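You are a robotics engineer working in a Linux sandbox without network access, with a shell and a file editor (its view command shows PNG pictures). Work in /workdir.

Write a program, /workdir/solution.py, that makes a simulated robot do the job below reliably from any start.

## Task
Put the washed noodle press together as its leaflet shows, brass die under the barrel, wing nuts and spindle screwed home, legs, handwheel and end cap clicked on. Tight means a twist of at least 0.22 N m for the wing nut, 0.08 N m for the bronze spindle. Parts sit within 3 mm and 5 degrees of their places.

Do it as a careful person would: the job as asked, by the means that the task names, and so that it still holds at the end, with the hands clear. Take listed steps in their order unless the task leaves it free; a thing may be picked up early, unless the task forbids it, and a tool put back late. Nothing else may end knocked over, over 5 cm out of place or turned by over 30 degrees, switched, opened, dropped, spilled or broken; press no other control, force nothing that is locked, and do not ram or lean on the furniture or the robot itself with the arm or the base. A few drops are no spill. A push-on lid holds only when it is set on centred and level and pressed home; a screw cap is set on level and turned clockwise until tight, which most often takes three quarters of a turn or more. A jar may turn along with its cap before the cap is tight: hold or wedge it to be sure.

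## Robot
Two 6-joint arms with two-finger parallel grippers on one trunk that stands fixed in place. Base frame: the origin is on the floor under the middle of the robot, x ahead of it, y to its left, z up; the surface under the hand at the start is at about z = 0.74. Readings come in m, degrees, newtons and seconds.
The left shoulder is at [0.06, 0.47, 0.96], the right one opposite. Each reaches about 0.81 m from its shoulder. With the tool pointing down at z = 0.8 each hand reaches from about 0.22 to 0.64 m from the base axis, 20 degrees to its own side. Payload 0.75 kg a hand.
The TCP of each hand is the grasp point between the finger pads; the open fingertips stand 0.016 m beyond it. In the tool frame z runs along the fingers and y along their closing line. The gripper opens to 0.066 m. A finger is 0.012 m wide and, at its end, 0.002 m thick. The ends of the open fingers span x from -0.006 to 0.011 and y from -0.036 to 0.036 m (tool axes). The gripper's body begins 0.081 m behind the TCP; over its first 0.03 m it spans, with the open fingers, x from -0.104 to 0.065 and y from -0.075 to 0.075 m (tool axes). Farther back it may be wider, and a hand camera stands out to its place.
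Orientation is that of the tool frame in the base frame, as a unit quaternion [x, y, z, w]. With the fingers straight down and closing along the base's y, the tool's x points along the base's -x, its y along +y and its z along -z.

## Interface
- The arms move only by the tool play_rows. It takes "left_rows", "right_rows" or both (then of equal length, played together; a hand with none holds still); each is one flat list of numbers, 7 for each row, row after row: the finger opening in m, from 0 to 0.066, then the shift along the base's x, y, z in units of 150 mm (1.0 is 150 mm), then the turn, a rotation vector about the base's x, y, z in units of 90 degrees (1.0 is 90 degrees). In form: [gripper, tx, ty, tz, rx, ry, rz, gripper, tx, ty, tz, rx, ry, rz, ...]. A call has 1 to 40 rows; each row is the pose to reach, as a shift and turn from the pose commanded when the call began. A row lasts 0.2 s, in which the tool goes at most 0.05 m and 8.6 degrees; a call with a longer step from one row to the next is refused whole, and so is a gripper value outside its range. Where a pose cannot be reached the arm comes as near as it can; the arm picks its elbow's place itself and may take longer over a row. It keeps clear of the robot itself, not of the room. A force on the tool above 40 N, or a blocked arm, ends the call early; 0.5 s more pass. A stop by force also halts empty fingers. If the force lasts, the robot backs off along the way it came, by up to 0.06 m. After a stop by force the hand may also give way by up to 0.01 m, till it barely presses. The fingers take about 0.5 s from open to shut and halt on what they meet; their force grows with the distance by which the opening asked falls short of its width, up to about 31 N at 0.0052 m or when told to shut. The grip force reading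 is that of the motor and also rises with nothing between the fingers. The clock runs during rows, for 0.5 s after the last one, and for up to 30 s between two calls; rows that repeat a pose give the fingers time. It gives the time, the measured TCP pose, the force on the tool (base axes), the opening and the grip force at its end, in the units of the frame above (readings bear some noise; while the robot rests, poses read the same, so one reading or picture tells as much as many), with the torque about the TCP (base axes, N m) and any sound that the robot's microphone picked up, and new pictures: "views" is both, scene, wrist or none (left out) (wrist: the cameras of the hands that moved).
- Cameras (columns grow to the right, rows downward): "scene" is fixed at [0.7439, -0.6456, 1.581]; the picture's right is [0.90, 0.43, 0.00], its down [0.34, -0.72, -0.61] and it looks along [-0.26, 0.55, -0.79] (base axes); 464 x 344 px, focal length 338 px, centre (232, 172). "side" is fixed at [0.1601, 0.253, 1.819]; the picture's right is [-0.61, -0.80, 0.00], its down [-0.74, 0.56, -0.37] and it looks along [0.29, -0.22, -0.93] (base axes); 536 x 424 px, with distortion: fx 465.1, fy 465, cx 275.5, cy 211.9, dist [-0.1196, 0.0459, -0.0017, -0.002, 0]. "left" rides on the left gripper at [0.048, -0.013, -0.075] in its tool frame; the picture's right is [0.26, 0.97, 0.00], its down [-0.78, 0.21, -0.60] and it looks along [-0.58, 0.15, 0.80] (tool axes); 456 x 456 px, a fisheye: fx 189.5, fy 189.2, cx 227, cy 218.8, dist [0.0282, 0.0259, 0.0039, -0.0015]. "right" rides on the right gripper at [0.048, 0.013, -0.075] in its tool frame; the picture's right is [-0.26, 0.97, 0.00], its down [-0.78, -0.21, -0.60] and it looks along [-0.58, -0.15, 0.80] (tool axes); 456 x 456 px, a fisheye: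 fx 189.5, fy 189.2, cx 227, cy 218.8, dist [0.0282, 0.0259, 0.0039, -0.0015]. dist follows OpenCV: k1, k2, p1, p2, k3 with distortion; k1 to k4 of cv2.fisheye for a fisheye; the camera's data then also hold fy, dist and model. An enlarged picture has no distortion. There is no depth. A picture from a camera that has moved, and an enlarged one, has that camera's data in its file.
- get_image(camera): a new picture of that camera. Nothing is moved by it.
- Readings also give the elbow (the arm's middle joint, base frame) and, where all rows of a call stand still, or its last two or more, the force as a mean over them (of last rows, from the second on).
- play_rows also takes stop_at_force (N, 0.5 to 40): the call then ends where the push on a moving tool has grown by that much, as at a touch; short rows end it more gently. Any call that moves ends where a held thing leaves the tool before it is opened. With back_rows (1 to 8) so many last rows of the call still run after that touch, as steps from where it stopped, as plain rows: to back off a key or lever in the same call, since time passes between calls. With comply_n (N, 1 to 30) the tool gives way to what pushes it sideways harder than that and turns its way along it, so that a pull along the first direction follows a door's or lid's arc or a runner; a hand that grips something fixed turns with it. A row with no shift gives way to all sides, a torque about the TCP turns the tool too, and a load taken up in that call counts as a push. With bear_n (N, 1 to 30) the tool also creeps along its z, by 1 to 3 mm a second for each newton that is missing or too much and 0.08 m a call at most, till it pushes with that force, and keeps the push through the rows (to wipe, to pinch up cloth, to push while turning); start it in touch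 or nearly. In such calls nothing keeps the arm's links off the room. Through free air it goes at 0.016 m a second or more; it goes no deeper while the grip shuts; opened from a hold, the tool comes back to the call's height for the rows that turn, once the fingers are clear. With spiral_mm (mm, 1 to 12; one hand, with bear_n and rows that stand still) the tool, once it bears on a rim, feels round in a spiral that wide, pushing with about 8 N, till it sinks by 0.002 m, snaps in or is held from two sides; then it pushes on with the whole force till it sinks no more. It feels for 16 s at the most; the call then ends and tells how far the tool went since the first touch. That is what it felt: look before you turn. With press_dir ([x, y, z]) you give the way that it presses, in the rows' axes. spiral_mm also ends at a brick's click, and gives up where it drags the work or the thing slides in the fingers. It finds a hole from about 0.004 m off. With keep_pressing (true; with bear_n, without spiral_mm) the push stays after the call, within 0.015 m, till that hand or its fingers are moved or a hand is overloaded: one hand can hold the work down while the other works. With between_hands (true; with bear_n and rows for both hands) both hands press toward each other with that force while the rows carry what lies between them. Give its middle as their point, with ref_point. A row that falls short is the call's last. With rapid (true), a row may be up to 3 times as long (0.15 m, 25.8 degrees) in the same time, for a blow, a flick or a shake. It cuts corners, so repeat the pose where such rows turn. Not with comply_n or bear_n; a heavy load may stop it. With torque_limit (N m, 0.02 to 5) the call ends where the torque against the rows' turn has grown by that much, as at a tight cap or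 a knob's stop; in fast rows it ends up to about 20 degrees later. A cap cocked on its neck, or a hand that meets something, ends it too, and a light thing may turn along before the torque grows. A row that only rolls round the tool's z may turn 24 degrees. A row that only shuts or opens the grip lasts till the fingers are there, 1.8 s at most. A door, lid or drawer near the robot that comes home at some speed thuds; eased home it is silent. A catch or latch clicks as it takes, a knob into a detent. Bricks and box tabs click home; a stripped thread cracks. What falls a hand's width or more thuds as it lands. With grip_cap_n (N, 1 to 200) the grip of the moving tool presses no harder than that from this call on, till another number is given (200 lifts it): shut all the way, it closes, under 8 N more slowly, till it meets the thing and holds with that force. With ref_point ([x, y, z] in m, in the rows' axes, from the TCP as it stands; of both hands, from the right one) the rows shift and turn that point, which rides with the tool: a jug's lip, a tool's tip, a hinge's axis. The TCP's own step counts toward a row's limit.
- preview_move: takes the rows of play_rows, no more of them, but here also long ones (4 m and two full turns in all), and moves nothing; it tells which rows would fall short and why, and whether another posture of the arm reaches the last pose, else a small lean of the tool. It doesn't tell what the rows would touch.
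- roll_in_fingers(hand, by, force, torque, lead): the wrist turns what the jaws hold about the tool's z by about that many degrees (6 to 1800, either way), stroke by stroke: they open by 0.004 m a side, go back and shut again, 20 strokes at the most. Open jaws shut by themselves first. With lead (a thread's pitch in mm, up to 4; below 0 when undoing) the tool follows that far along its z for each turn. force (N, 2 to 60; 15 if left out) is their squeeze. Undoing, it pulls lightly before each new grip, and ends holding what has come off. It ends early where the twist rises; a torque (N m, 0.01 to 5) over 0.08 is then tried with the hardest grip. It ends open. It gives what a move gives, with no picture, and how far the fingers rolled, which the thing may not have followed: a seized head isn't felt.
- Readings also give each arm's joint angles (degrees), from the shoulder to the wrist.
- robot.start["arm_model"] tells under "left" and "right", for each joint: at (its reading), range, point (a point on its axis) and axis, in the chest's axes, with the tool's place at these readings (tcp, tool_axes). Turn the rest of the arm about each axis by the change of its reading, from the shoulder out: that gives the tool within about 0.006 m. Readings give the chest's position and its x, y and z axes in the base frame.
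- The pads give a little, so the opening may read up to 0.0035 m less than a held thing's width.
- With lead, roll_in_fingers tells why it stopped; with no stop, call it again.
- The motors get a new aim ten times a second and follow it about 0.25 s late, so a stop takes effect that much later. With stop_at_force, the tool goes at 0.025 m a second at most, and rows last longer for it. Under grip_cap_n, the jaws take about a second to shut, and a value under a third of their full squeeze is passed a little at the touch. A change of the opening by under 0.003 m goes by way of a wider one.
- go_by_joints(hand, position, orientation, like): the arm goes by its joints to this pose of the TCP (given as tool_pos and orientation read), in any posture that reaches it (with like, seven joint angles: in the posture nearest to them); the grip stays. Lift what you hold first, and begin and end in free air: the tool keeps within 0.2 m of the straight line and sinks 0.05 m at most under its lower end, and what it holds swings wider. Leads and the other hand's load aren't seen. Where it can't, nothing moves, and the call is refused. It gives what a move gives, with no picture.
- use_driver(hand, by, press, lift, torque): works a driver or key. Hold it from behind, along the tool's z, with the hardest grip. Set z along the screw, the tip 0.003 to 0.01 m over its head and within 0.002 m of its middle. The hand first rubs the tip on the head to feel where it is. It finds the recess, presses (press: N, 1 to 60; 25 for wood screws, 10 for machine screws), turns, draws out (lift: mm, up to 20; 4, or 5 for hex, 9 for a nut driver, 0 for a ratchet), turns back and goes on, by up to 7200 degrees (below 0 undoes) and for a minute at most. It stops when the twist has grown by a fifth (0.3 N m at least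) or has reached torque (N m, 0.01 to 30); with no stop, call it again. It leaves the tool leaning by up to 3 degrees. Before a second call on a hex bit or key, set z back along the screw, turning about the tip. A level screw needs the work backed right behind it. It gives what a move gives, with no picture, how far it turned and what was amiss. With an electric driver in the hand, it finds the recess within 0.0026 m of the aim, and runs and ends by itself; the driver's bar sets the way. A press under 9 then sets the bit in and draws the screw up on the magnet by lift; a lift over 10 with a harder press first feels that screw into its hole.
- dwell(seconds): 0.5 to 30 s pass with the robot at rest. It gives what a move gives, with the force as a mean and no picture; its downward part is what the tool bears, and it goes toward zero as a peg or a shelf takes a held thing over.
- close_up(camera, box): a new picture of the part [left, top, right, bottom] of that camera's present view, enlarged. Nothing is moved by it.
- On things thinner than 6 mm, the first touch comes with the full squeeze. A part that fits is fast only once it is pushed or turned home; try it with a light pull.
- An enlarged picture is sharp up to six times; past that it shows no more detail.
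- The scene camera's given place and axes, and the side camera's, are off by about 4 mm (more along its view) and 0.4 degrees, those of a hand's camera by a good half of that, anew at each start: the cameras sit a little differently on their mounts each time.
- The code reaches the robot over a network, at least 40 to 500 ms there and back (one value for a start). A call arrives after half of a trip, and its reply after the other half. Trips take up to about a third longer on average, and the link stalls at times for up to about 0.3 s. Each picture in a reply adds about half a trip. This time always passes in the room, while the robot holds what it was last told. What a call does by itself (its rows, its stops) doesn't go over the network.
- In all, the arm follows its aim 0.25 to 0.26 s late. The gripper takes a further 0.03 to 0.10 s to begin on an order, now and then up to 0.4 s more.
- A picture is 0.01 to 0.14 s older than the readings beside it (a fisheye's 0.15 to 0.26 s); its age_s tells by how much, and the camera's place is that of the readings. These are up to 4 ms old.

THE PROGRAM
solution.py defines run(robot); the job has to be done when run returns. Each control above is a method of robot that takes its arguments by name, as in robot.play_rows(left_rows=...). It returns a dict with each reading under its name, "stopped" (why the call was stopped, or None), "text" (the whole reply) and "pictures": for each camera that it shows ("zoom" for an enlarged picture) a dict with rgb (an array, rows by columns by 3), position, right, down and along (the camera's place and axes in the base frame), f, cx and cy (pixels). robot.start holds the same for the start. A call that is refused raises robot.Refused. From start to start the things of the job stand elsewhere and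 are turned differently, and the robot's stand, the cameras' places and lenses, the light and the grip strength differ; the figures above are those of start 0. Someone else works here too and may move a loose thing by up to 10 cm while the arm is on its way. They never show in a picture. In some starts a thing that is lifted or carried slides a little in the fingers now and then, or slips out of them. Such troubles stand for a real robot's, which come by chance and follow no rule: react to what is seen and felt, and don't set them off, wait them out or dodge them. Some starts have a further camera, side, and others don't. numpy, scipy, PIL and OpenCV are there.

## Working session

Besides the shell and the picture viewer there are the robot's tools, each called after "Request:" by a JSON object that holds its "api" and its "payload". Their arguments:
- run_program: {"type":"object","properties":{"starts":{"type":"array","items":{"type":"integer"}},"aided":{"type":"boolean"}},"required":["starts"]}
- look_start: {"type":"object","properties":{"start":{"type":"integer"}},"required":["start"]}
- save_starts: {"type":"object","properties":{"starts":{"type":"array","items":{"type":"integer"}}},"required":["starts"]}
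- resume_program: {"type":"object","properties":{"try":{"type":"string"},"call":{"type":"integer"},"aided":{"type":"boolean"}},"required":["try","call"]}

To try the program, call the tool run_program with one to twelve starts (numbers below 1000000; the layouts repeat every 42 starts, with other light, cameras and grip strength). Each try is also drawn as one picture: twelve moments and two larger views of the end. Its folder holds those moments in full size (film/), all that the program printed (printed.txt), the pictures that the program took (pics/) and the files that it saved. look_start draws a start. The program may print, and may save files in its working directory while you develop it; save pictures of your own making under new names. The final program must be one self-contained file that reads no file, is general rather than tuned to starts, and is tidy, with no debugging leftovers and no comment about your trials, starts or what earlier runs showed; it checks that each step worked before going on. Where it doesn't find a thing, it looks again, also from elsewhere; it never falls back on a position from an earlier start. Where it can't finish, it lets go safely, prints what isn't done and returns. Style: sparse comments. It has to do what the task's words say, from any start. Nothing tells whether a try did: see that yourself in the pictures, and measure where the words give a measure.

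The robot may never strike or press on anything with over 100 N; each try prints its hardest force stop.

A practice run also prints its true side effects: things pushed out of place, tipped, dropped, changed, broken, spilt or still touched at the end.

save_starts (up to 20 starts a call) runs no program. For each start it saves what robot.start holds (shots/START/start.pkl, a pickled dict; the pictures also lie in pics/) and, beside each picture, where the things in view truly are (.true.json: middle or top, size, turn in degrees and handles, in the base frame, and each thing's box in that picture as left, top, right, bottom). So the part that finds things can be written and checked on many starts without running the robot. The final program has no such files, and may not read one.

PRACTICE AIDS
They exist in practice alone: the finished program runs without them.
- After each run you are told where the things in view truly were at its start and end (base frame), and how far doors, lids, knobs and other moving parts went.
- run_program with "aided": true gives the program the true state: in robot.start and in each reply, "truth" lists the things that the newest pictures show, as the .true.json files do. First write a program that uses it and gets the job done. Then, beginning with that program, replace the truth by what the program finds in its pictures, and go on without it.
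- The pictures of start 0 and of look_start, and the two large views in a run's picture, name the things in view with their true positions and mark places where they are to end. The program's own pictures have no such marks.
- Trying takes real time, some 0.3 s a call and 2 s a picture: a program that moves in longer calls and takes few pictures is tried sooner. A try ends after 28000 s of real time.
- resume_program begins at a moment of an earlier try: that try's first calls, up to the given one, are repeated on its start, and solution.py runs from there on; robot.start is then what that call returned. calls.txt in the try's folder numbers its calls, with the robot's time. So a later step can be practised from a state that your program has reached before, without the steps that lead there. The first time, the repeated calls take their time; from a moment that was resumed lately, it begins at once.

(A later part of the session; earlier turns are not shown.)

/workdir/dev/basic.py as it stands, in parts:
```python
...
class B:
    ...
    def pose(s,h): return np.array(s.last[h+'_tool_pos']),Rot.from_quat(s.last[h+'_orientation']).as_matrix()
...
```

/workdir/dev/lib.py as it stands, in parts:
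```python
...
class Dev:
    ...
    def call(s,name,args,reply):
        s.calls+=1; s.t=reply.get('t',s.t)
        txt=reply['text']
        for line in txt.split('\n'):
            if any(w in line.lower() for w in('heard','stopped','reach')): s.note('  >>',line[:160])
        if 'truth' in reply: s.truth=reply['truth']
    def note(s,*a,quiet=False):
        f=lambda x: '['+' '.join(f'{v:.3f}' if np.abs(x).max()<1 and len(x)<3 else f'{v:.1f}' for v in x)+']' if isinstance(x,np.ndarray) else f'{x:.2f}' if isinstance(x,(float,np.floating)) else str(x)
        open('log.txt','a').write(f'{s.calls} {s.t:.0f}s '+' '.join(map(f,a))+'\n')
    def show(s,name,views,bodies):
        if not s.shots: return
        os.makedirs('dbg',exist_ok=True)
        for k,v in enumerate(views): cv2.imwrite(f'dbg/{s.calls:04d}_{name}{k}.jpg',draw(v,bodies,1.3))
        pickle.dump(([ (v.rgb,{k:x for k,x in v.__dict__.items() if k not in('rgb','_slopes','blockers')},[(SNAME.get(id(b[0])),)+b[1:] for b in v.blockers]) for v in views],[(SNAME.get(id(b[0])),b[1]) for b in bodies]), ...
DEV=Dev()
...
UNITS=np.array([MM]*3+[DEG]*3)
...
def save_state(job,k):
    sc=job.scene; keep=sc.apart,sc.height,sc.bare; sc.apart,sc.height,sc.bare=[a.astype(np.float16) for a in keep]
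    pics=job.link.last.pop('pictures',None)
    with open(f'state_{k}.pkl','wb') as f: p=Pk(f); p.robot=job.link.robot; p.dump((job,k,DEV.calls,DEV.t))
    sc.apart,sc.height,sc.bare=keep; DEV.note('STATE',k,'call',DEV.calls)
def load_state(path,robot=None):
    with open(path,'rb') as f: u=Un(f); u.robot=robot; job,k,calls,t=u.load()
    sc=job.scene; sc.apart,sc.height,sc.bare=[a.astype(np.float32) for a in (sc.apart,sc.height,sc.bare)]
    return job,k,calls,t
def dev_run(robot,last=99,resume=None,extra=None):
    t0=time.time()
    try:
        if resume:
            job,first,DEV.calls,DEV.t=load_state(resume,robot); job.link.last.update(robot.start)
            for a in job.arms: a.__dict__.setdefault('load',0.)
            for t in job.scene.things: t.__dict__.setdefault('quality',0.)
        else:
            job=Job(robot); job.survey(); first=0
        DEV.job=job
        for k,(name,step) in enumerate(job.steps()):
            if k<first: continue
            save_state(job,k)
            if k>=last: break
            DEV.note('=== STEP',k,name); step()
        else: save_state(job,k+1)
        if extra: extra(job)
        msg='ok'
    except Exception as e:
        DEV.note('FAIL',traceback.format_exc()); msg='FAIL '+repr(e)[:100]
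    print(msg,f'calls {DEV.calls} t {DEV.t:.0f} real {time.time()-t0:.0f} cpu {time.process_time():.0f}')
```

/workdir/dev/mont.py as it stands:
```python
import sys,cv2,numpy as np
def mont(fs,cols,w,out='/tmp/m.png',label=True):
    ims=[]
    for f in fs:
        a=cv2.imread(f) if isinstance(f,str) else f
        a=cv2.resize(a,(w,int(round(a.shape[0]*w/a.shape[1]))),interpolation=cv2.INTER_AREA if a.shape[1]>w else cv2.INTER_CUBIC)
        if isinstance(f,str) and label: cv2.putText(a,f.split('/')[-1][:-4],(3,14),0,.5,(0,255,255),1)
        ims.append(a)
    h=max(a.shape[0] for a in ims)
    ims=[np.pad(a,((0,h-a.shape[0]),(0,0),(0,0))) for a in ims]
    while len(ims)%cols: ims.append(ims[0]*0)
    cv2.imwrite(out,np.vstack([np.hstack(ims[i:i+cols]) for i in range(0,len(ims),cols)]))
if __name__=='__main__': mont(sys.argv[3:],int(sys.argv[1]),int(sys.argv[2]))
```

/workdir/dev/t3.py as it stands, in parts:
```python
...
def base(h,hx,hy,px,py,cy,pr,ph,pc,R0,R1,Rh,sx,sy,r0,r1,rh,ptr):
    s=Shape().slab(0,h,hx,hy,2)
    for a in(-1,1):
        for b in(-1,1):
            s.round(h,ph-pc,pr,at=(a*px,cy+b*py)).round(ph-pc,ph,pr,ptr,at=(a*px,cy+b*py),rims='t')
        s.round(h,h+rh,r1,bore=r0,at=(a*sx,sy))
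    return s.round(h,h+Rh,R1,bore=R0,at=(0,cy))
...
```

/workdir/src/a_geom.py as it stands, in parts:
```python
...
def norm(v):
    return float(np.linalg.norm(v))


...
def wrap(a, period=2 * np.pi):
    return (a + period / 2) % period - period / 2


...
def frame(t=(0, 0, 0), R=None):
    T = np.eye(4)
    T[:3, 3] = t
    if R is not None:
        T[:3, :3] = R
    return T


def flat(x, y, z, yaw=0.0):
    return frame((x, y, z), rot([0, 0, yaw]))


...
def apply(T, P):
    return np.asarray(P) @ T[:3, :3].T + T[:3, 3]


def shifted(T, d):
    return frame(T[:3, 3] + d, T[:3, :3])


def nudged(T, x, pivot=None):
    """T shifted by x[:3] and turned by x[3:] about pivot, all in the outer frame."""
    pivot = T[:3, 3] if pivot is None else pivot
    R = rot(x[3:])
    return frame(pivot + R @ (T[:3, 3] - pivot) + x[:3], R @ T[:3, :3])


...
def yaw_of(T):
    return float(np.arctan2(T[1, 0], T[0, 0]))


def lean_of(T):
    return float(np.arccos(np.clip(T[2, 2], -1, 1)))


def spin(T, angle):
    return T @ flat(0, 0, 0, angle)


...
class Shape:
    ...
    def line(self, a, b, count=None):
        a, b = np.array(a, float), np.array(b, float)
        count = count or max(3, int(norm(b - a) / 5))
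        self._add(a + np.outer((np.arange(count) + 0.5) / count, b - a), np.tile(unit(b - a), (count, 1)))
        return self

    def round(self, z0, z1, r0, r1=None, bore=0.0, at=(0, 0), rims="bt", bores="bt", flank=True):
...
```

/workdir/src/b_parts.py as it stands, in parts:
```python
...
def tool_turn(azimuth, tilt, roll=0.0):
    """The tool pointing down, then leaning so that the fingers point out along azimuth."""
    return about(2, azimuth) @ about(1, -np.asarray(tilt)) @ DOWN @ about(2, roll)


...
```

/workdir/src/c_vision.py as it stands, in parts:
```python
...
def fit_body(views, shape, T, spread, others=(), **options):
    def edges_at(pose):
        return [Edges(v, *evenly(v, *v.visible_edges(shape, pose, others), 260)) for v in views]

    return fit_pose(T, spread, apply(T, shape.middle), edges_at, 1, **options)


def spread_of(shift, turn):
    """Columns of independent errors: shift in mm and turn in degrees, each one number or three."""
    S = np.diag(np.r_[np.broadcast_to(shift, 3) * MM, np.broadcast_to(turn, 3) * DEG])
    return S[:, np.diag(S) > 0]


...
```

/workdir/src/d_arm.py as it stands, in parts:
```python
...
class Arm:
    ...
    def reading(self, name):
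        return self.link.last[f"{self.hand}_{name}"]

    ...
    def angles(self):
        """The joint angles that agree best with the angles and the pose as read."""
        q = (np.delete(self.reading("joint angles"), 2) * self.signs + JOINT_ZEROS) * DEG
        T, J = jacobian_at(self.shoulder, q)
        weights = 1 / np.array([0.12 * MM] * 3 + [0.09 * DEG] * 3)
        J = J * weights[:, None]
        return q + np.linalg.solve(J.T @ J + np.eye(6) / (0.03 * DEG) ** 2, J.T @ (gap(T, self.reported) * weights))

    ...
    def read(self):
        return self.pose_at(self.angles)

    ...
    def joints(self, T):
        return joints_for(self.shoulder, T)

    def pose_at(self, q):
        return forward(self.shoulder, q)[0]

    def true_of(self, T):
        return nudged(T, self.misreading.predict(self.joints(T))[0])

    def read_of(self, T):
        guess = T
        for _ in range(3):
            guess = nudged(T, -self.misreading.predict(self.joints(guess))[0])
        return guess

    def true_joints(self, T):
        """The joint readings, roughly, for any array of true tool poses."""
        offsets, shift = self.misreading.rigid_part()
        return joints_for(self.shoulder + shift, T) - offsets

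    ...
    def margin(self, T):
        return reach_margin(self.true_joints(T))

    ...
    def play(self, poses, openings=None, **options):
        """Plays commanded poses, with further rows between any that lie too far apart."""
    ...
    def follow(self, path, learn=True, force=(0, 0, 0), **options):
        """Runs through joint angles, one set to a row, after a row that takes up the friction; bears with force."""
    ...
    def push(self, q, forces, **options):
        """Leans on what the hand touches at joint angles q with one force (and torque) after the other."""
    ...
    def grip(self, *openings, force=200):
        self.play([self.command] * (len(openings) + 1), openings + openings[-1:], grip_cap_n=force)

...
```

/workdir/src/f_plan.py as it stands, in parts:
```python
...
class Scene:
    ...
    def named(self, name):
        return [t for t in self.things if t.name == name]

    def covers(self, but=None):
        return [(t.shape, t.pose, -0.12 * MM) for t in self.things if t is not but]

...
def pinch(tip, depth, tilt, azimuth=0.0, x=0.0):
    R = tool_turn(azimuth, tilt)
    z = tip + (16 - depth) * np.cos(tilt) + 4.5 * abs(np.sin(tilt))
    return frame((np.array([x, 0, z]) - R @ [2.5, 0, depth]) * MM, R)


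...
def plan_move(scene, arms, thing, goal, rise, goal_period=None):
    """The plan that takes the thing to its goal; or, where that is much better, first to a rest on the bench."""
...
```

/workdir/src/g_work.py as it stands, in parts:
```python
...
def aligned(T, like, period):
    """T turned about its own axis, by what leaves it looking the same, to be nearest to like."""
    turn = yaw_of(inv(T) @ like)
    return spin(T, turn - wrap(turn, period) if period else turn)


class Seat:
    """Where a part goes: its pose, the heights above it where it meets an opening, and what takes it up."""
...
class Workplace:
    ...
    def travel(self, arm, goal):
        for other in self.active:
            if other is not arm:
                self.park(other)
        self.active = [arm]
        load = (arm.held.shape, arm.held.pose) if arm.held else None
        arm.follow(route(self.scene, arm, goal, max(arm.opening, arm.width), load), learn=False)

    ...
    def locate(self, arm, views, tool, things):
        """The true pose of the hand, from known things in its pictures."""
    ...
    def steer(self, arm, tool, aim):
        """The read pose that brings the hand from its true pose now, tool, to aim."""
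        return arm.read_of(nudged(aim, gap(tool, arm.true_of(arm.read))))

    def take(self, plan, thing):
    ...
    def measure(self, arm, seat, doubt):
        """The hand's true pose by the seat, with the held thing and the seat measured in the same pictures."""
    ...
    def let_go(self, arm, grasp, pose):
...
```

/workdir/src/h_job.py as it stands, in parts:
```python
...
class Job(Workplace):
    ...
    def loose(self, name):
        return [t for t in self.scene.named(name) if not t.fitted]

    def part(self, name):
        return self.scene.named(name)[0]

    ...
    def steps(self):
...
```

View /tmp/m.png

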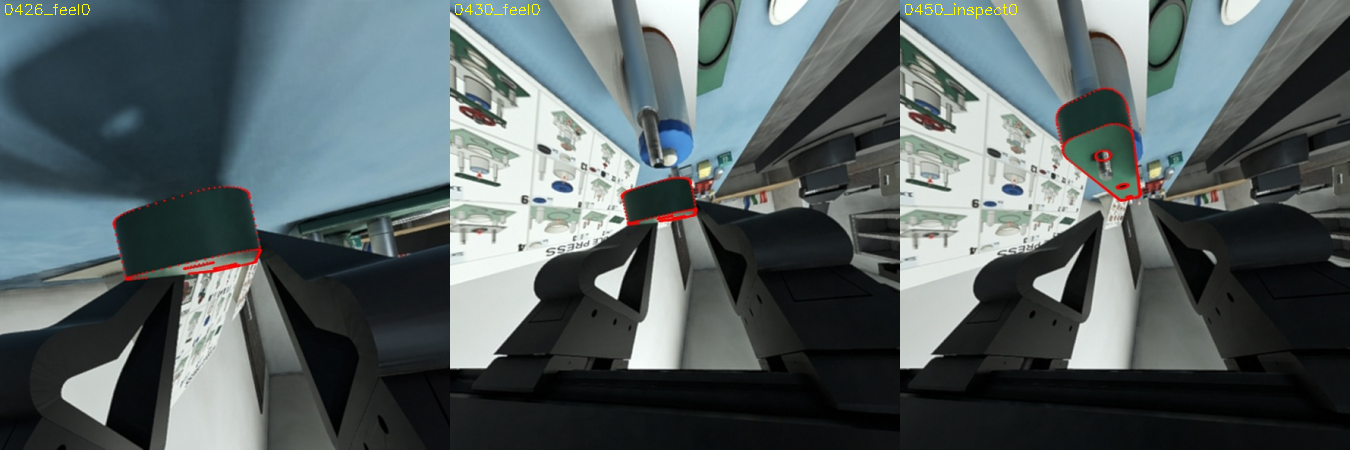

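```bash
cd /workdir/dev; grep -E "found (wing|spind|end|hand|hold)" ../runs/015_start{15,0,3,17,18}/log.txt | cut -c8-100; python3 - <<'EOF'
from lib import *
job=load_state('/workdir/runs/016_start15/state_12.pkl')[0]
for t in job.scene.things:
    if not t.fitted: print(t.name,t.pose[:3,3].round(3),round(yaw_of(t.pose)/DEG))
EOF
python3 - <<'EOF'
import json,glob
for s in (15,):
    for f in sorted(glob.glob(f'/workdir/shots/{s}/pics/*.true.json')):
        d=json.load(open(f)); print(f,[(t['name'],t.get('middle')) for t in (d if isinstance(d,list) else d['things']) if 'nut' in t['name']])
EOF
```

```text
/015_start15/log.txt:16 12s found handwheel 0.74 [0.502 -0.257] 0.00
/015_start15/log.txt:16 12s found spindle 0.96 [0.336 -0.228] 0.00
/015_start15/log.txt:16 12s found holder 0.88 [0.400 -0.240] 0.00
/015_start15/log.txt:16 12s found end cap 0.83 [0.726 -0.195] 0.00
/015_start15/log.txt:16 12s found wing nut 0.92 [0.311 -0.288] 61.72
/015_start15/log.txt:16 12s found wing nut 0.86 [0.380 -0.041] 52.00
/015_start0/log.txt:19 13s found handwheel 0.91 [0.650 -0.373] 0.00
/015_start0/log.txt:19 13s found spindle 0.94 [0.322 -0.288] 0.00
/015_start0/log.txt:19 13s found holder 0.90 [0.397 -0.341] 0.00
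/015_start0/log.txt:19 13s found end cap 0.90 [0.388 -0.283] 0.00
/015_start0/log.txt:19 13s found wing nut 0.85 [0.535 -0.158] 152.41
/015_start0/log.txt:19 13s found wing nut 0.85 [0.330 -0.232] 22.00
/015_start3/log.txt:19 12s found handwheel 0.84 [0.571 -0.373] 0.00
/015_start3/log.txt:19 12s found spindle 0.93 [0.364 -0.094] 0.00
/015_start3/log.txt:19 12s found holder 0.90 [0.397 -0.340] 0.00
/015_start3/log.txt:19 12s found end cap 0.90 [0.283 -0.367] 0.00
/015_start3/log.txt:19 12s found wing nut 0.84 [0.371 -0.243] 142.00
/015_start3/log.txt:19 12s found wing nut 0.83 [0.287 -0.310] 40.12
/015_start17/log.txt:19 16s found handwheel 0.78 [0.514 -0.346] 0.00
/015_start17/log.txt:19 16s found spindle 0.88 [0.308 -0.409] 0.00
/015_start17/log.txt:19 16s found holder 0.91 [0.398 -0.340] 0.00
/015_start17/log.txt:19 16s found end cap 0.92 [0.278 -0.129] 0.00
/015_start17/log.txt:19 16s found wing nut 0.81 [0.354 -0.167] 120.00
/015_start17/log.txt:19 16s found wing nut 0.79 [0.413 -0.184] 128.00
/015_start18/log.txt:14 13s found handwheel 0.86 [0.628 -0.348] 0.00
/015_start18/log.txt:14 13s found spindle 1.00 [0.394 -0.170] 0.00
/015_start18/log.txt:14 13s found holder 0.88 [0.400 -0.329] 0.00
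/015_start18/log.txt:14 13s found end cap 0.91 [0.279 -0.364] 0.00
/015_start18/log.txt:14 13s found wing nut 0.97 [0.417 -0.244] 16.00
/015_start18/log.txt:14 13s found wing nut 0.90 [0.635 -0.173] 71.40
handwheel [ 0.5  -0.26  0.74] 0
 [0.32 0.16 0.74] 0
black die [ 0.33 -0.15  0.74] 0
white die [ 0.3  -0.06  0.74] 0
spindle [ 0.34 -0.23  0.74] 0
holder [ 0.4  -0.24  0.74] 0
end cap [ 0.73 -0.2   0.74] 0
wing nut [ 0.31 -0.29  0.74] 62
wing nut [ 0.38 -0.04  0.74] 52
/workdir/shots/15/pics/000_left.true.json [('wing nut', None)]
/workdir/shots/15/pics/000_right.true.json [('wing nut', None)]
/workdir/shots/15/pics/000_scene.true.json [('wing nut', None)]
/workdir/shots/15/pics/000_side.true.json [('wing nut', None)]
```

```bash
cd /workdir; cat > dev/x1.py <<'EOF'
from lib import *
def snap(job,arm,c,name,r=.03,bodies=()):
    views,tool=arm.views((c,r)); DEV.show(name,views,list(bodies)); return views,tool
def hover(job,plan,seat):
    arm,held=plan.arm,plan.arm.held
    goal=aligned(seat.pose,plan.goal,held.kind.period) if plan.goal is not None else seat.pose
    high=UP*(seat.clear+HOVER)
    job.travel(arm,shifted(goal,high+5*MM*UP)@inv(held.pose))
    for k in range(4):
        tool=job.measure(arm,seat,.7 if k else 1.5); aim=goal@inv(held.pose); miss=gap(tool@held.pose,goal); DEV.note('hover',miss/UNITS)
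        if k and norm(miss[:2])<2*MM and norm(miss[3:])<2*DEG: break
        arm.line(job.steer(arm,tool,shifted(aim,high)))
    seated=job.steer(arm,tool,aim)
    for k in range(3):
        arm.line(shifted(seated,UP*(seat.clear+(4-k)*MM))); miss=gap(seated,arm.read); DEV.note('above',miss/UNITS)
        if norm(miss[:2])<.6*MM: break
    return seated,goal
def find_nut(job,arm,stud,name='nut'):
    views,tool=arm.views((stud[:3,3]+UP*.012,.035),whole=True)
    job.locate(arm,views,tool,[t for t in job.scene.things if t.fitted and t.name!='wing nut'])
    cov=[c for c in job.scene.covers() if c[0] is not SHAPES['nut']]
    fits=[fit_body(views[:1],SHAPES['nut'],stud@flat(0,0,z*MM,a*DEG),spread_of([.7,.7,2],[0,0,10]),cov) for z in (1,5,9,13) for a in range(0,180,20)]
    f=max(fits,key=lambda f:f.quality); rel=inv(stud)@f.pose
    DEV.note('NUT',f.quality,f.count,rel[:3,3]/MM,wrap(yaw_of(rel),np.pi)/DEG); DEV.show(name,views[:1],[(SHAPES['nut'],f.pose)])
    return f.pose
def ft(arm): return np.r_[arm.reading('ft_force'),np.array(arm.reading('moment'))*100]
EOF
cat > solution.py <<'EOF'
import sys; sys.path.insert(0,'/workdir/dev')
from x1 import *
def exp(job):
    arm=job.arms[0]
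    stud=min((job.at(x,0,198) for x in (-58,58)),key=lambda T:norm(T[:3,3]-arm.shoulder))
    nut=min(job.loose('wing nut'),key=lambda t:norm(t.pose[:3,3]-arm.shoulder))
    seat=Seat(shifted(stud,12*MM*UP),[],job.part('table'))
    plan=plan_move(job.scene,[arm],nut,seat.pose,HOVER,0); DEV.note('PLAN',plan.cost,plan.resting,180-lean_of(plan.grasp.pose)/DEG,plan.grasp.width)
    job.take(plan,nut)
    seated,goal=hover(job,plan,seat)
    for z in (0,-2,-4,-6,-9):
        arm.line(shifted(seated,z*MM*UP),pace=3*MM,learn=False); DEV.note('down',z,gap(seated,arm.read)/UNITS,ft(arm))
    tool=job.measure(arm,seat,1); DEV.note('seen',gap(goal,tool@arm.held.pose)/UNITS)
    here=arm.read; c=(here@arm.held.pose)[:3,3]
    for a0,a1 in ((0,20),(20,40),(40,60)):
        arm.follow([arm.joints(nudged(here,np.r_[-.5*MM*UP,-a*DEG*UP],c)) for a in np.linspace(a0,a1,6)[1:]],learn=False,force=-3*UP)
        DEV.note('turn',a1,((arm.read@arm.held.pose)[:3,3]-(seated@arm.held.pose)[:3,3])/MM,ft(arm),arm.margin(arm.true_of(arm.read))/MM)
    here=arm.read
    arm.push(arm.angles,[UP*f for f in (0,1,2,3)]); DEV.note('pull',gap(here,arm.read)/UNITS,ft(arm))
    snap(job,arm,stud[:3,3]+UP*.012,'pulled')
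    arm.line(here,learn=False)
    th=job.let_go(arm,plan.grasp,arm.true_of(arm.read)@arm.held.pose); th.fitted=True
    th.pose=find_nut(job,arm,stud)
    save_state(job,'n')
    g=pinch(2,9,0); T=max((spin(th.pose,a)@g for a in (0,np.pi)),key=lambda T:-abs(arm.true_joints(T)[5]))
    DEV.note('vertical margin',arm.margin(T)/MM,arm.true_joints(T)/DEG)
    arm.opening=.034; arm.line(arm.read_of(shifted(T,.02*UP))); th.pose=find_nut(job,arm,stud)
    T=aligned(th.pose,T@inv(g),np.pi)@g
    arm.line(arm.read_of(shifted(T,.004*UP)),arm.read_of(T)); arm.grip(.023,0.); DEV.note('width',arm.width/MM)
    for by in (360,360,720,1800):
        z=arm.read[2,3]; r=job.link.call('roll_in_fingers',hand='left',by=by,lead=1.25,torque=.3)
        print(r['text'][:700].split('t:')[0], {k:v for k,v in r.items() if not k.startswith(('left_','right_','chest','text','pictures'))}); DEV.note('rolled',by,(arm.read[2,3]-z)/MM,ft(arm))
        arm.command=arm.read; arm.opening=arm.width
        find_nut(job,arm,stud)
def run(robot):
    dev_run(robot,last=12,resume='/workdir/runs/016_start15/state_12.pkl',extra=exp)
EOF
```

```text
(no output)
```

Request:
{"api": "resume_program", "payload": {"try": "016_start15", "call": 450}}

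```text
start 15: the program ran to its end; ended at 913 s after 69 calls; force stops 0; side effects: np nut1 is still touched; picture: runs/017_start15/film.png
truly, at the start (base frame, m): green press base middle [0.469, 0.113, 0.756], turned -94.0 degrees; white catch dish middle [0.347, 0.425, 0.754], turned -103.0 degrees; press table middle [0.57, 0.36, 0.807], turned -91.0 degrees; brass die middle [0.292, 0.081, 0.749], turned -92.0 degrees; black die middle [0.327, -0.153, 0.749], turned -159.0 degrees; white die middle [0.303, -0.058, 0.749], turned 63.0 degrees; orange seal middle [0.32, 0.159, 0.752], turned -90.0 degrees; steel barrel middle [0.343, 0.296, 0.775], turned -106.0 degrees; cream piston middle [0.442, -0.154, 0.778], turned -88.0 degrees; blue barrel lid middle [0.502, -0.069, 0.748], turned 13.0 degrees; green yoke middle [0.611, -0.132, 0.747], turned -87.0 degrees; steel leg middle [0.443, 0.438, 0.775], turned -57.0 degrees; steel leg middle [0.48, 0.313, 0.775], turned -88.0 degrees; steel leg middle [0.457, 0.374, 0.775], turned 135.0 degrees; steel leg middle [0.438, 0.323, 0.775], turned 37.0 degrees; wing nut middle [0.312, -0.286, 0.749], turned -117.0 degrees
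truly, at the end (base frame, m): green press base middle [0.469, 0.113, 0.756], turned -94.0 degrees; white catch dish middle [0.501, 0.11, 0.77], turned 152.0 degrees; press table middle [0.499, 0.111, 0.883], turned -94.0 degrees; black die middle [0.327, -0.153, 0.749], turned -159.0 degrees; white die middle [0.303, -0.058, 0.749], turned 63.0 degrees; orange seal middle [0.498, 0.111, 0.826], turned -84.0 degrees; steel barrel middle [0.498, 0.111, 0.864], turned -80.0 degrees; cream piston middle [0.498, 0.11, 0.88], turned -26.0 degrees; blue barrel lid middle [0.498, 0.11, 0.901], turned -1.0 degrees; green yoke middle [0.499, 0.111, 0.931], turned -94.0 degrees; steel leg middle [0.529, 0.028, 0.792], turned -3.0 degrees; steel leg middle [0.469, 0.193, 0.792], turned -82.0 degrees; steel leg middle [0.541, 0.188, 0.792], turned 121.0 degrees; steel leg middle [0.458, 0.033, 0.792], turned -28.0 degrees; wing nut middle [0.312, -0.286, 0.749], turned -117.0 degrees; wing nut middle [0.503, 0.169, 0.954], turned 180.0 degrees
 {'stopped': 'the arm has no room for the strokes', 't': 828.4, 'fingers rolled': 213.0, 'strokes': 5}
 {'stopped': 'the arm has no room for the strokes', 't': 856.0, 'fingers rolled': 3.0, 'strokes': 3}
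 {'stopped': 'the arm has no room for the strokes', 't': 883.2, 'fingers rolled': 3.0, 'strokes': 3}
 {'stopped': 'the arm has no room for the strokes', 't': 911.8, 'fingers rolled': 3.0, 'strokes': 3}
ok calls 519 t 913 real 245 cpu 10
```

```bash
cd /workdir/runs; cat 017_start15/log.txt | cut -c1-170; cd 017_start15/dbg; python3 /workdir/dev/mont.py 3 450 $(ls *measure0* | tail -2) *pulled* $(ls *nut0* | head -3)
```

```text
450 713s STATE 12 call 450
450 713s PLAN 5.22 False 20.00 0.04
454 729s sight wing nut 0.52 108 0.58 [-0.4 0.6 -0.5 -0.2 -0.1 2.9]
457 733s sight wing nut 0.51 103 0.50 [0.9 -0.2 -0.7 -0.2 -0.3 1.6]
458 734s at grasp [-0.1 1.1 -1.7 0.3 -0.1 -0.0]
459 737s width 37.50 12.50
460 739s load 0.00
462 740s feel 0.57 93 [-0.6 0.4 -0.2 -0.5 0.4 -0.3]
466 747s feel 0.61 92 [-0.5 0.2 0.8 1.6 -0.3 3.8]
466 747s locate 0.66 802 [0.7 -0.7 0.1 0.1 0.2 0.2]
466 747s host 0.71 90 [-0.2 0.2 -0.1]
466 747s hover [-2.1 0.3 -17.8 0.5 0.3 3.9]
470 751s feel 0.54 97 [0.0 0.1 0.2 -0.8 0.3 -2.2]
470 751s locate 0.65 730 [0.2 -0.0 0.1 -0.0 -0.1 -0.0]
470 751s host 0.76 61 [-0.1 0.2 -0.1]
470 751s hover [0.9 -1.3 -7.0 -0.2 -0.5 -2.2]
474 754s feel 0.56 97 [0.0 -0.1 -0.1 -0.1 -0.2 0.2]
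474 754s locate 0.64 791 [-0.0 -0.1 -0.1 -0.0 0.0 0.0]
474 754s host 0.70 87 [-0.2 0.2 -0.2]
474 754s hover [-0.9 0.3 -14.9 0.4 0.6 0.0]
475 756s above [0.9 -0.6 2.2 -0.1 -0.0 -0.2]
476 758s above [-0.4 0.1 4.2 0.1 0.0 -0.1]
477 759s down 0 [0.7 -0.6 -0.5 0.1 0.1 -0.1] [-2.7 1.2 4.1 16.0 31.0 11.0]
478 760s down -2 [1.5 -0.1 0.2 -0.2 -0.1 0.0] [13.8 -11.3 0.4 28.0 25.0 13.0]
479 762s down -4 [1.1 0.2 -3.9 -0.0 -0.3 0.1] [1.7 -1.1 4.8 27.0 21.0 4.0]
480 763s down -6 [1.1 0.5 -5.5 0.1 -0.1 0.1] [-0.6 2.4 5.1 20.0 26.0 8.0]
481 764s down -9 [1.5 0.3 -5.7 0.0 -0.2 0.1] [0.9 1.3 11.5 4.0 16.0 -6.0]
484 765s feel 0.58 92 [0.4 -0.1 -0.8 -0.0 0.3 -0.7]
484 765s locate 0.63 708 [-0.2 -0.0 0.0 0.0 0.1 0.1]
484 765s host 0.78 61 [-0.1 0.1 -0.1]
484 765s seen [0.5 0.5 -5.0 -0.1 0.0 0.8]
485 768s turn 20 [1.7 0.5 -5.1] [11.9 -10.3 2.7 50.0 20.0 8.0] 72.23
486 770s turn 40 [1.8 0.7 -5.3] [-8.0 3.0 4.9 16.0 -23.0 6.0] 72.70
487 771s turn 60 [1.8 0.8 -5.8] [-13.6 7.2 0.0 11.0 -52.0 9.0] 80.60
488 773s pull [0.2 0.0 0.2 0.1 -0.0 -0.0] [3.3 -2.5 -7.0 6.0 33.0 -18.0]
496 780s locate 0.65 767 [-0.6 -0.4 -0.9 -0.0 -0.1 0.5]
496 780s NUT 0.60 105 [0.2 -0.1 6.3] -59.86
496 780s STATE n call 496
496 780s vertical margin 32.36 [-34.4 -40.2 39.3 0.1 89.2 -61.6]
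501 794s locate 0.68 554 [-0.5 -1.4 0.6 0.3 -0.3 0.3]
501 794s NUT 0.56 108 [0.1 -0.3 7.0] -61.38
503 799s width 16.40
504 828s   >> stopped: the arm has no room for the strokes
504 828s rolled 360 -7.68 [8.3 -4.5 5.1 8.0 44.0 3.0]
507 830s locate 0.65 499 [0.5 -1.7 0.5 0.3 -0.4 -0.0]
507 830s NUT 0.49 45 [0.6 -0.7 6.8] -23.69
508 856s   >> stopped: the arm has no room for the strokes
508 856s rolled 360 -1.14 [2.0 -0.9 0.3 -5.0 1.0 5.0]
511 857s locate 0.63 494 [0.2 0.3 -0.4 -0.1 -0.1 0.2]
511 857s NUT 0.56 43 [0.1 -0.6 6.8] -21.63
512 883s   >> stopped: the arm has no room for the strokes
512 883s rolled 720 -4.31 [3.0 -1.9 1.6 -5.0 16.0 2.0]
515 884s locate 0.65 467 [0.0 -0.5 0.3 0.3 -0.0 -0.2]
515 884s NUT 0.53 64 [0.9 -0.9 6.8] -85.12
516 912s   >> stopped: the arm has no room for the strokes
516 912s rolled 1800 4.66 [2.1 -0.6 -0.8 -2.0 -9.0 6.0]
519 913s locate 0.66 458 [-0.1 0.3 0.2 0.1 0.1 -0.2]
519 913s NUT 0.50 68 [0.6 -0.7 6.9] -85.99
```

View /tmp/m.png

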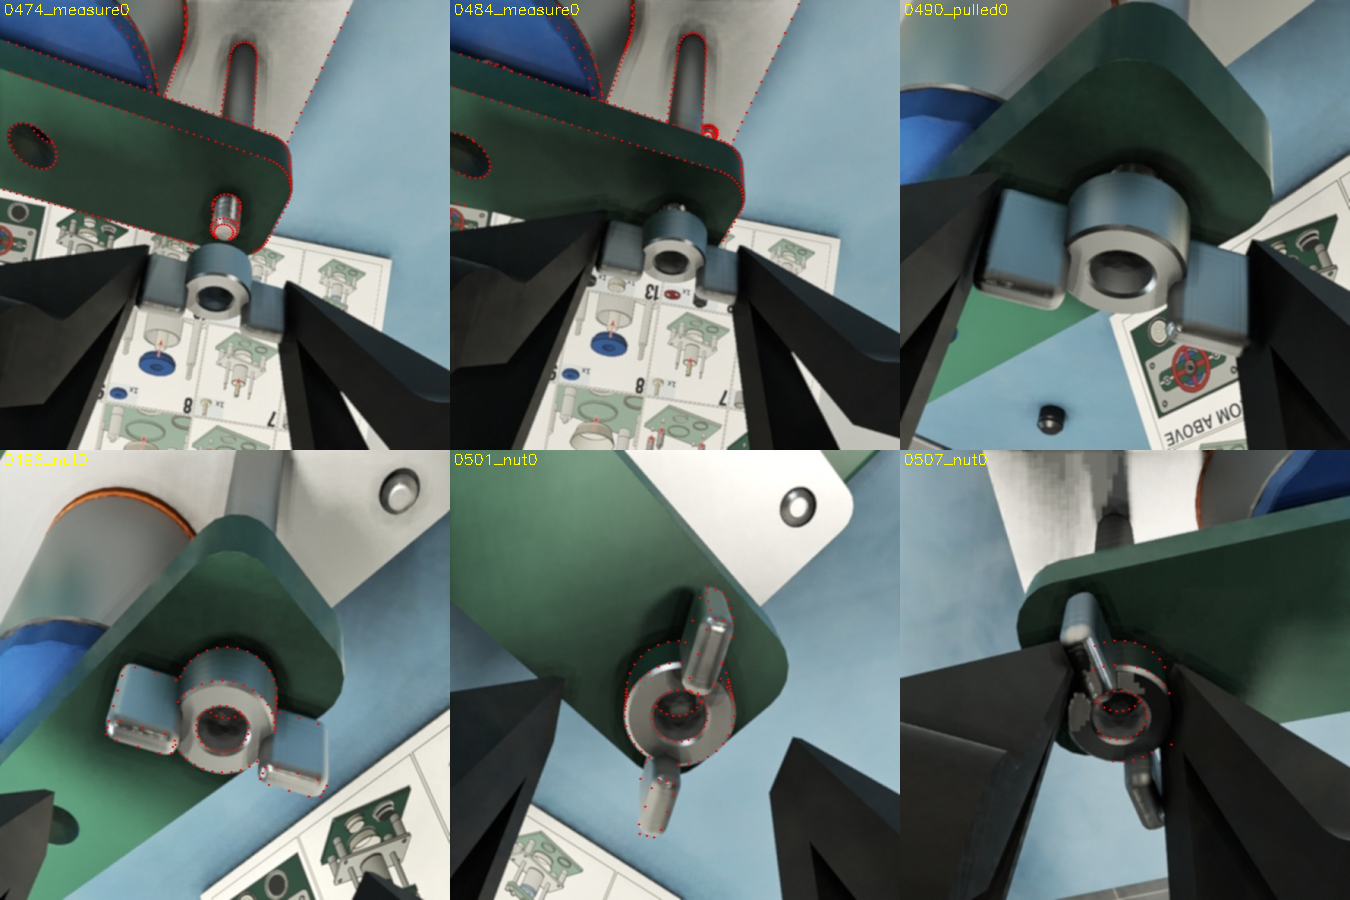

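```bash
cd /workdir; cat >> dev/x1.py <<'EOF'
TIP=np.array([2.5,0,16])*MM
def tip_pose(stud,R,a,r,z): return frame(apply(stud,[r*np.cos(a),r*np.sin(a),z])-R@TIP,R)
EOF
cat > solution.py <<'EOF'
import sys; sys.path.insert(0,'/workdir/dev')
from x1 import *
def exp(job):
    arm=job.arms[0]
    stud=min((job.at(x,0,198) for x in (-58,58)),key=lambda T:norm(T[:3,3]-arm.shoulder))
    th=[t for t in job.scene.named('wing nut') if t.fitted][0]
    out=(stud[:3,3]-arm.shoulder); R=tool_turn(np.arctan2(out[1],out[0]),25*DEG)
    arm.opening=0.; arm.line(arm.read_of(tip_pose(stud,R,0,0,.04)))
    for turn in range(9):
        th.pose=find_nut(job,arm,stud); rel=inv(stud)@th.pose; a=yaw_of(rel)+70*DEG; z=rel[2,3]+12*MM
        P=lambda a,z: arm.read_of(tip_pose(stud,R,a,14*MM,z))
        arm.line(P(a,z+.012),P(a,z)); DEV.note('in',gap(P(a,z),arm.read)/UNITS,ft(arm))
        step=(180 if rel[2,3]>2.8*MM else 30)*DEG; blocked=False
        for k in range(int(round(2*np.pi/step))):
            path=[P(b,z) for b in np.linspace(a,a-step,int(step/(20*DEG))+2)[1:]]; a-=step
            arm.follow([arm.joints(T) for T in path],learn=False)
            d=stud[:3,:3].T@(arm.read-path[-1])[:3,3]/MM; rad=np.array([np.cos(a),np.sin(a),0]); tan=np.array([np.sin(a),-np.cos(a),0])
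            DEV.note('arc',round(wrap(a)/DEG),'rad,tan,z',np.array([d@rad,d@tan,d[2]]),ft(arm))
            if d@tan<-5: blocked=True; snap(job,arm,stud[:3,3]+UP*.012,'blocked'); break
        arm.line(P(a+(60 if blocked else 20)*DEG,z),arm.read_of(tip_pose(stud,R,a+40*DEG,14*MM,.036)),arm.read_of(tip_pose(stud,R,0,0,.04)),learn=False)
        if blocked: break
    th.pose=find_nut(job,arm,stud); save_state(job,'n2')
def run(robot):
    dev_run(robot,last=0,resume='/workdir/runs/017_start15/state_n.pkl',extra=exp)
EOF
python3 - <<'EOF'
import re
p='/workdir/dev/lib.py'; s=open(p).read()
s=s.replace("""        for k,(name,step) in enumerate(job.steps()):
""","""        for k,(name,step) in enumerate(job.steps() if isinstance(first,int) else []):
""").replace("        else: save_state(job,k+1)\n","        else:\n            if isinstance(first,int): save_state(job,k+1)\n")
open(p,'w').write(s)
EOF
```

```text
(no output)
```

Request:
{"api": "resume_program", "payload": {"try": "017_start15", "call": 496}}

```text
start 15: the program ran to its end; ended at 798 s after 12 calls; force stops 0; side effects: none; picture: runs/018_start15/film.png
truly, at the start (base frame, m): green press base middle [0.469, 0.113, 0.756], turned -94.0 degrees; white catch dish middle [0.347, 0.425, 0.754], turned -103.0 degrees; press table middle [0.57, 0.36, 0.807], turned -91.0 degrees; brass die middle [0.292, 0.081, 0.749], turned -92.0 degrees; black die middle [0.327, -0.153, 0.749], turned -159.0 degrees; white die middle [0.303, -0.058, 0.749], turned 63.0 degrees; orange seal middle [0.32, 0.159, 0.752], turned -90.0 degrees; steel barrel middle [0.343, 0.296, 0.775], turned -106.0 degrees; cream piston middle [0.442, -0.154, 0.778], turned -88.0 degrees; blue barrel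 lid middle [0.502, -0.069, 0.748], turned 13.0 degrees; green yoke middle [0.611, -0.132, 0.747], turned -87.0 degrees; steel leg middle [0.443, 0.438, 0.775], turned -57.0 degrees; steel leg middle [0.48, 0.313, 0.775], turned -88.0 degrees; steel leg middle [0.457, 0.374, 0.775], turned 135.0 degrees; steel leg middle [0.438, 0.323, 0.775], turned 37.0 degrees; wing nut middle [0.312, -0.286, 0.749], turned -117.0 degrees
truly, at the end (base frame, m): green press base middle [0.469, 0.113, 0.756], turned -94.0 degrees; white catch dish middle [0.501, 0.11, 0.77], turned 152.0 degrees; press table middle [0.499, 0.11, 0.883], turned -94.0 degrees; black die middle [0.327, -0.153, 0.749], turned -159.0 degrees; white die middle [0.303, -0.058, 0.749], turned 63.0 degrees; orange seal middle [0.498, 0.11, 0.826], turned -84.0 degrees; steel barrel middle [0.498, 0.11, 0.864], turned -80.0 degrees; blue barrel lid middle [0.499, 0.109, 0.901], turned -2.0 degrees; green yoke middle [0.499, 0.11, 0.931], turned -94.0 degrees; steel leg middle [0.469, 0.193, 0.792], turned -82.0 degrees; steel leg middle [0.541, 0.188, 0.792], turned 121.0 degrees; steel leg middle [0.458, 0.033, 0.792], turned -28.0 degrees; wing nut middle [0.312, -0.286, 0.749], turned -117.0 degrees; wing nut middle [0.503, 0.168, 0.955], turned -25.0 degrees; bronze spindle middle [0.337, -0.226, 0.779], turned -79.0 degrees; red handwheel middle [0.502, -0.254, 0.749], turned -86.0 degrees
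ok calls 508 t 798 real 18 cpu 3
```

```bash
cd /workdir/runs; cat 018_start15/log.txt | cut -c1-170; cd 018_start15/dbg; python3 /workdir/dev/mont.py 3 450 *.jpg
```

```text
500 786s locate 0.64 732 [0.2 0.2 0.4 -0.0 0.2 0.1]
500 786s NUT 0.58 105 [-0.4 -0.4 7.7] -60.33
501 790s in [0.2 -1.4 0.6 -0.1 0.2 -0.2] [0.8 -1.4 4.9 29.0 26.0 -2.0]
502 792s arc 10 rad,tan,z [-11.4 -12.2 2.2] [20.7 -4.9 1.8 18.0 25.0 -2.0]
508 798s locate 0.62 729 [-0.1 0.7 -0.3 -0.1 -0.1 0.0]
508 798s NUT 0.59 99 [-0.2 -0.7 7.2] 67.22
508 798s STATE n2 call 508
```

View /tmp/m.png

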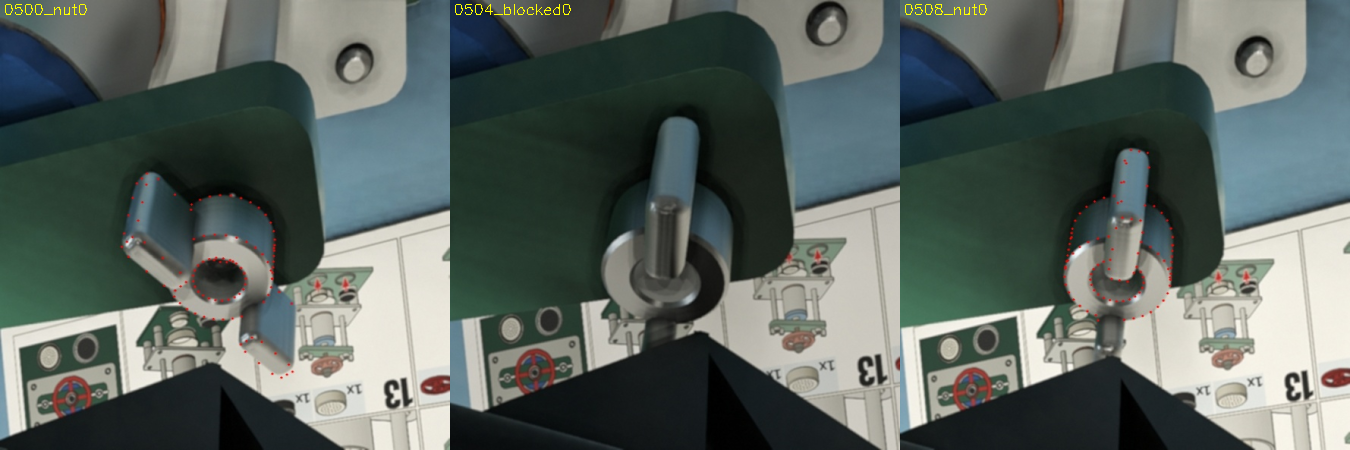

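```bash
cd /workdir; cat > solution.py <<'EOF'
import sys; sys.path.insert(0,'/workdir/dev')
from x1 import *
def exp(job):
    arm=job.arms[0]
    stud=min((job.at(x,0,198) for x in (-58,58)),key=lambda T:norm(T[:3,3]-arm.shoulder))
    th=[t for t in job.scene.named('wing nut') if t.fitted][0]
    g=frame((0,0,.018),tool_turn(np.pi/2,0))
    T=min((spin(th.pose,a)@g for a in (0,np.pi)),key=lambda T:abs(arm.true_joints(T)[5]-80*DEG))
    q=arm.true_joints(T); DEV.note('q',q/DEG)
    sgn=np.sign(arm.joints(nudged(T,np.r_[0,0,0,0,0,-.1]))[5]-arm.joints(T)[5]); DEV.note('cw sign',sgn)
    T=min((spin(th.pose,a)@g for a in (0,np.pi)),key=lambda T:abs(arm.true_joints(T)[5]+sgn*80*DEG))
    arm.opening=.056; job.travel(arm,shifted(T,.025*UP)); th.pose=find_nut(job,arm,stud)
    nut=aligned(th.pose,T@inv(g),np.pi); total=0
    for stroke in range(9):
        T=frame(np.r_[stud[:2,3],nut[2,3]],nut[:3,:3])@g
        arm.line(arm.read_of(shifted(T,.003*UP)),arm.read_of(T)); DEV.note('at',gap(arm.read_of(T),arm.read)/UNITS)
        arm.grip(.043,0.,force=20); DEV.note('width',arm.width/MM)
        q0=arm.angles; z0=arm.read[2,3]; stop=False
        arm.push(q0,[-UP*f for f in (1,2,3,4)]); base=arm.joints(arm.command); line=[]
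        for k in range(1,7):
            c=base.copy(); c[5]+=sgn*k*30*DEG; arm.play([arm.pose_at(c)])
            lag=sgn*(c[5]-arm.angles[5])/DEG; line.append(f'{lag:.2f}/{arm.reading("moment")[2]:.2f}/{(arm.read[2,3]-z0)/MM:.1f}')
            if lag>.6: stop=True; break
        DEV.note('stroke',stroke,*line,arm.width/MM)
        arm.push(arm.angles,[UP*0]); arm.grip(.056)
        arm.line(arm.read_of(shifted(T,.004*UP)),learn=False,pace=.02)
        th.pose=find_nut(job,arm,stud); nut=aligned(th.pose,nut,np.pi)
        if stop: break
def run(robot):
    dev_run(robot,last=0,resume='/workdir/runs/017_start15/state_n.pkl',extra=exp)
EOF
sed -i 's/arm.line(arm.read_of(shifted(T,.004\*UP)),learn=False,pace=.02)/arm.follow([arm.angles+(arm.joints(arm.read_of(shifted(T,.004*UP)))-arm.angles)*u for u in np.linspace(0,1,24)[1:]],learn=False)/' solution.py
```

```text
(no output)
```

Request:
{"api": "resume_program", "payload": {"try": "017_start15", "call": 496}}

```text
start 15: the program ran to its end; ended at 841 s after 37 calls; force stops 0; side effects: none; picture: runs/019_start15/film.png
truly, at the start (base frame, m): green press base middle [0.469, 0.113, 0.756], turned -94.0 degrees; white catch dish middle [0.347, 0.425, 0.754], turned -103.0 degrees; press table middle [0.57, 0.36, 0.807], turned -91.0 degrees; brass die middle [0.292, 0.081, 0.749], turned -92.0 degrees; black die middle [0.327, -0.153, 0.749], turned -159.0 degrees; white die middle [0.303, -0.058, 0.749], turned 63.0 degrees; orange seal middle [0.32, 0.159, 0.752], turned -90.0 degrees; steel barrel middle [0.343, 0.296, 0.775], turned -106.0 degrees; cream piston middle [0.442, -0.154, 0.778], turned -88.0 degrees; blue barrel lid middle [0.502, -0.069, 0.748], turned 13.0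 degrees; green yoke middle [0.611, -0.132, 0.747], turned -87.0 degrees; steel leg middle [0.443, 0.438, 0.775], turned -57.0 degrees; steel leg middle [0.48, 0.313, 0.775], turned -88.0 degrees; steel leg middle [0.457, 0.374, 0.775], turned 135.0 degrees; steel leg middle [0.438, 0.323, 0.775], turned 37.0 degrees; wing nut middle [0.312, -0.286, 0.749], turned -117.0 degrees
truly, at the end (base frame, m): green press base middle [0.469, 0.113, 0.756], turned -94.0 degrees; white catch dish middle [0.501, 0.11, 0.77], turned 152.0 degrees; press table middle [0.499, 0.111, 0.883], turned -95.0 degrees; black die middle [0.327, -0.153, 0.749], turned -159.0 degrees; white die middle [0.303, -0.058, 0.749], turned 63.0 degrees; orange seal middle [0.499, 0.111, 0.826], turned -85.0 degrees; steel barrel middle [0.499, 0.111, 0.864], turned -80.0 degrees; cream piston middle [0.499, 0.11, 0.88], turned -26.0 degrees; blue barrel lid middle [0.5, 0.11, 0.901], turned -2.0 degrees; green yoke middle [0.5, 0.111, 0.931], turned -95.0 degrees; steel leg middle [0.529, 0.028, 0.792], turned -3.0 degrees; steel leg middle [0.469, 0.193, 0.792], turned -82.0 degrees; steel leg middle [0.541, 0.188, 0.792], turned 121.0 degrees; steel leg middle [0.458, 0.033, 0.792], turned -28.0 degrees; wing nut middle [0.312, -0.286, 0.749], turned -117.0 degrees; wing nut middle [0.504, 0.169, 0.954], turned 27.0 degrees
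ok calls 533 t 841 real 61 cpu 4
```

```bash
cd /workdir/runs; grep -v locate 019_start15/log.txt | cut -c1-170
```

```text
496 780s q [-34.6 -40.6 39.9 0.1 88.9 28.2]
496 780s cw sign 1.00
501 792s NUT 0.56 103 [0.3 -0.5 7.4] -59.87
502 796s at [0.4 -0.2 3.4 -0.2 -0.4 -0.1]
503 798s width 37.10
510 808s stroke 0 0.39/0.07/-0.5 0.47/0.07/-0.5 0.28/0.05/-0.6 0.37/0.03/-0.7 0.38/0.06/-0.9 0.57/0.05/-1.0 37.10
517 817s NUT 0.56 102 [0.1 -0.9 6.8] -59.23
518 820s at [0.8 -0.3 2.1 -0.1 -0.1 0.0]
519 822s width 37.00
526 832s stroke 1 0.47/0.06/-0.5 0.48/0.05/-0.5 0.48/0.05/-0.6 0.58/0.05/-0.8 0.38/0.04/-0.9 0.68/0.07/-1.1 37.00
533 841s NUT 0.56 104 [0.2 -1.1 5.8] -58.29
```

```bash
cd /workdir; sed -i 's/range(9)/range(14)/; s/for k in range(1,7):/for k in (2,4,6):/; s/if lag>.6:/if lag>1.5:/' solution.py
```

```text
(no output)
```

Request:
{"api": "resume_program", "payload": {"try": "017_start15", "call": 496}}

```text
start 15: the program ran to its end; ended at 1030 s after 139 calls; force stops 0; side effects: np yoke is still touched; np nut1 is still touched; picture: runs/020_start15/film.png
truly, at the start (base frame, m): green press base middle [0.469, 0.113, 0.756], turned -94.0 degrees; white catch dish middle [0.347, 0.425, 0.754], turned -103.0 degrees; press table middle [0.57, 0.36, 0.807], turned -91.0 degrees; brass die middle [0.292, 0.081, 0.749], turned -92.0 degrees; black die middle [0.327, -0.153, 0.749], turned -159.0 degrees; white die middle [0.303, -0.058, 0.749], turned 63.0 degrees; orange seal middle [0.32, 0.159, 0.752], turned -90.0 degrees; steel barrel middle [0.343, 0.296, 0.775], turned -106.0 degrees; cream piston middle [0.442, -0.154, 0.778], turned -88.0 degrees; blue barrel lid middle [0.502, -0.069, 0.748], turned 13.0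 degrees; green yoke middle [0.611, -0.132, 0.747], turned -87.0 degrees; steel leg middle [0.443, 0.438, 0.775], turned -57.0 degrees; steel leg middle [0.48, 0.313, 0.775], turned -88.0 degrees; steel leg middle [0.457, 0.374, 0.775], turned 135.0 degrees; steel leg middle [0.438, 0.323, 0.775], turned 37.0 degrees; wing nut middle [0.312, -0.286, 0.749], turned -117.0 degrees
truly, at the end (base frame, m): green press base middle [0.469, 0.113, 0.756], turned -94.0 degrees; white catch dish middle [0.501, 0.11, 0.77], turned 152.0 degrees; press table middle [0.499, 0.111, 0.883], turned -94.0 degrees; black die middle [0.327, -0.153, 0.749], turned -159.0 degrees; white die middle [0.303, -0.058, 0.749], turned 63.0 degrees; orange seal middle [0.498, 0.112, 0.826], turned -84.0 degrees; steel barrel middle [0.498, 0.111, 0.864], turned -80.0 degrees; cream piston middle [0.498, 0.11, 0.88], turned -26.0 degrees; blue barrel lid middle [0.499, 0.11, 0.901], turned -1.0 degrees; green yoke middle [0.499, 0.111, 0.931], turned -94.0 degrees; steel leg middle [0.529, 0.028, 0.792], turned -3.0 degrees; steel leg middle [0.469, 0.193, 0.792], turned -82.0 degrees; steel leg middle [0.541, 0.188, 0.792], turned 121.0 degrees; steel leg middle [0.458, 0.033, 0.792], turned -28.0 degrees; wing nut middle [0.312, -0.286, 0.749], turned -117.0 degrees; wing nut middle [0.503, 0.169, 0.949], turned 55.0 degrees
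FAIL Setback('the left arm was stopped (stopped in row 4 (left hand): the held thing left the tool; the c calls 635 t 1030 real 295 cpu 16
```

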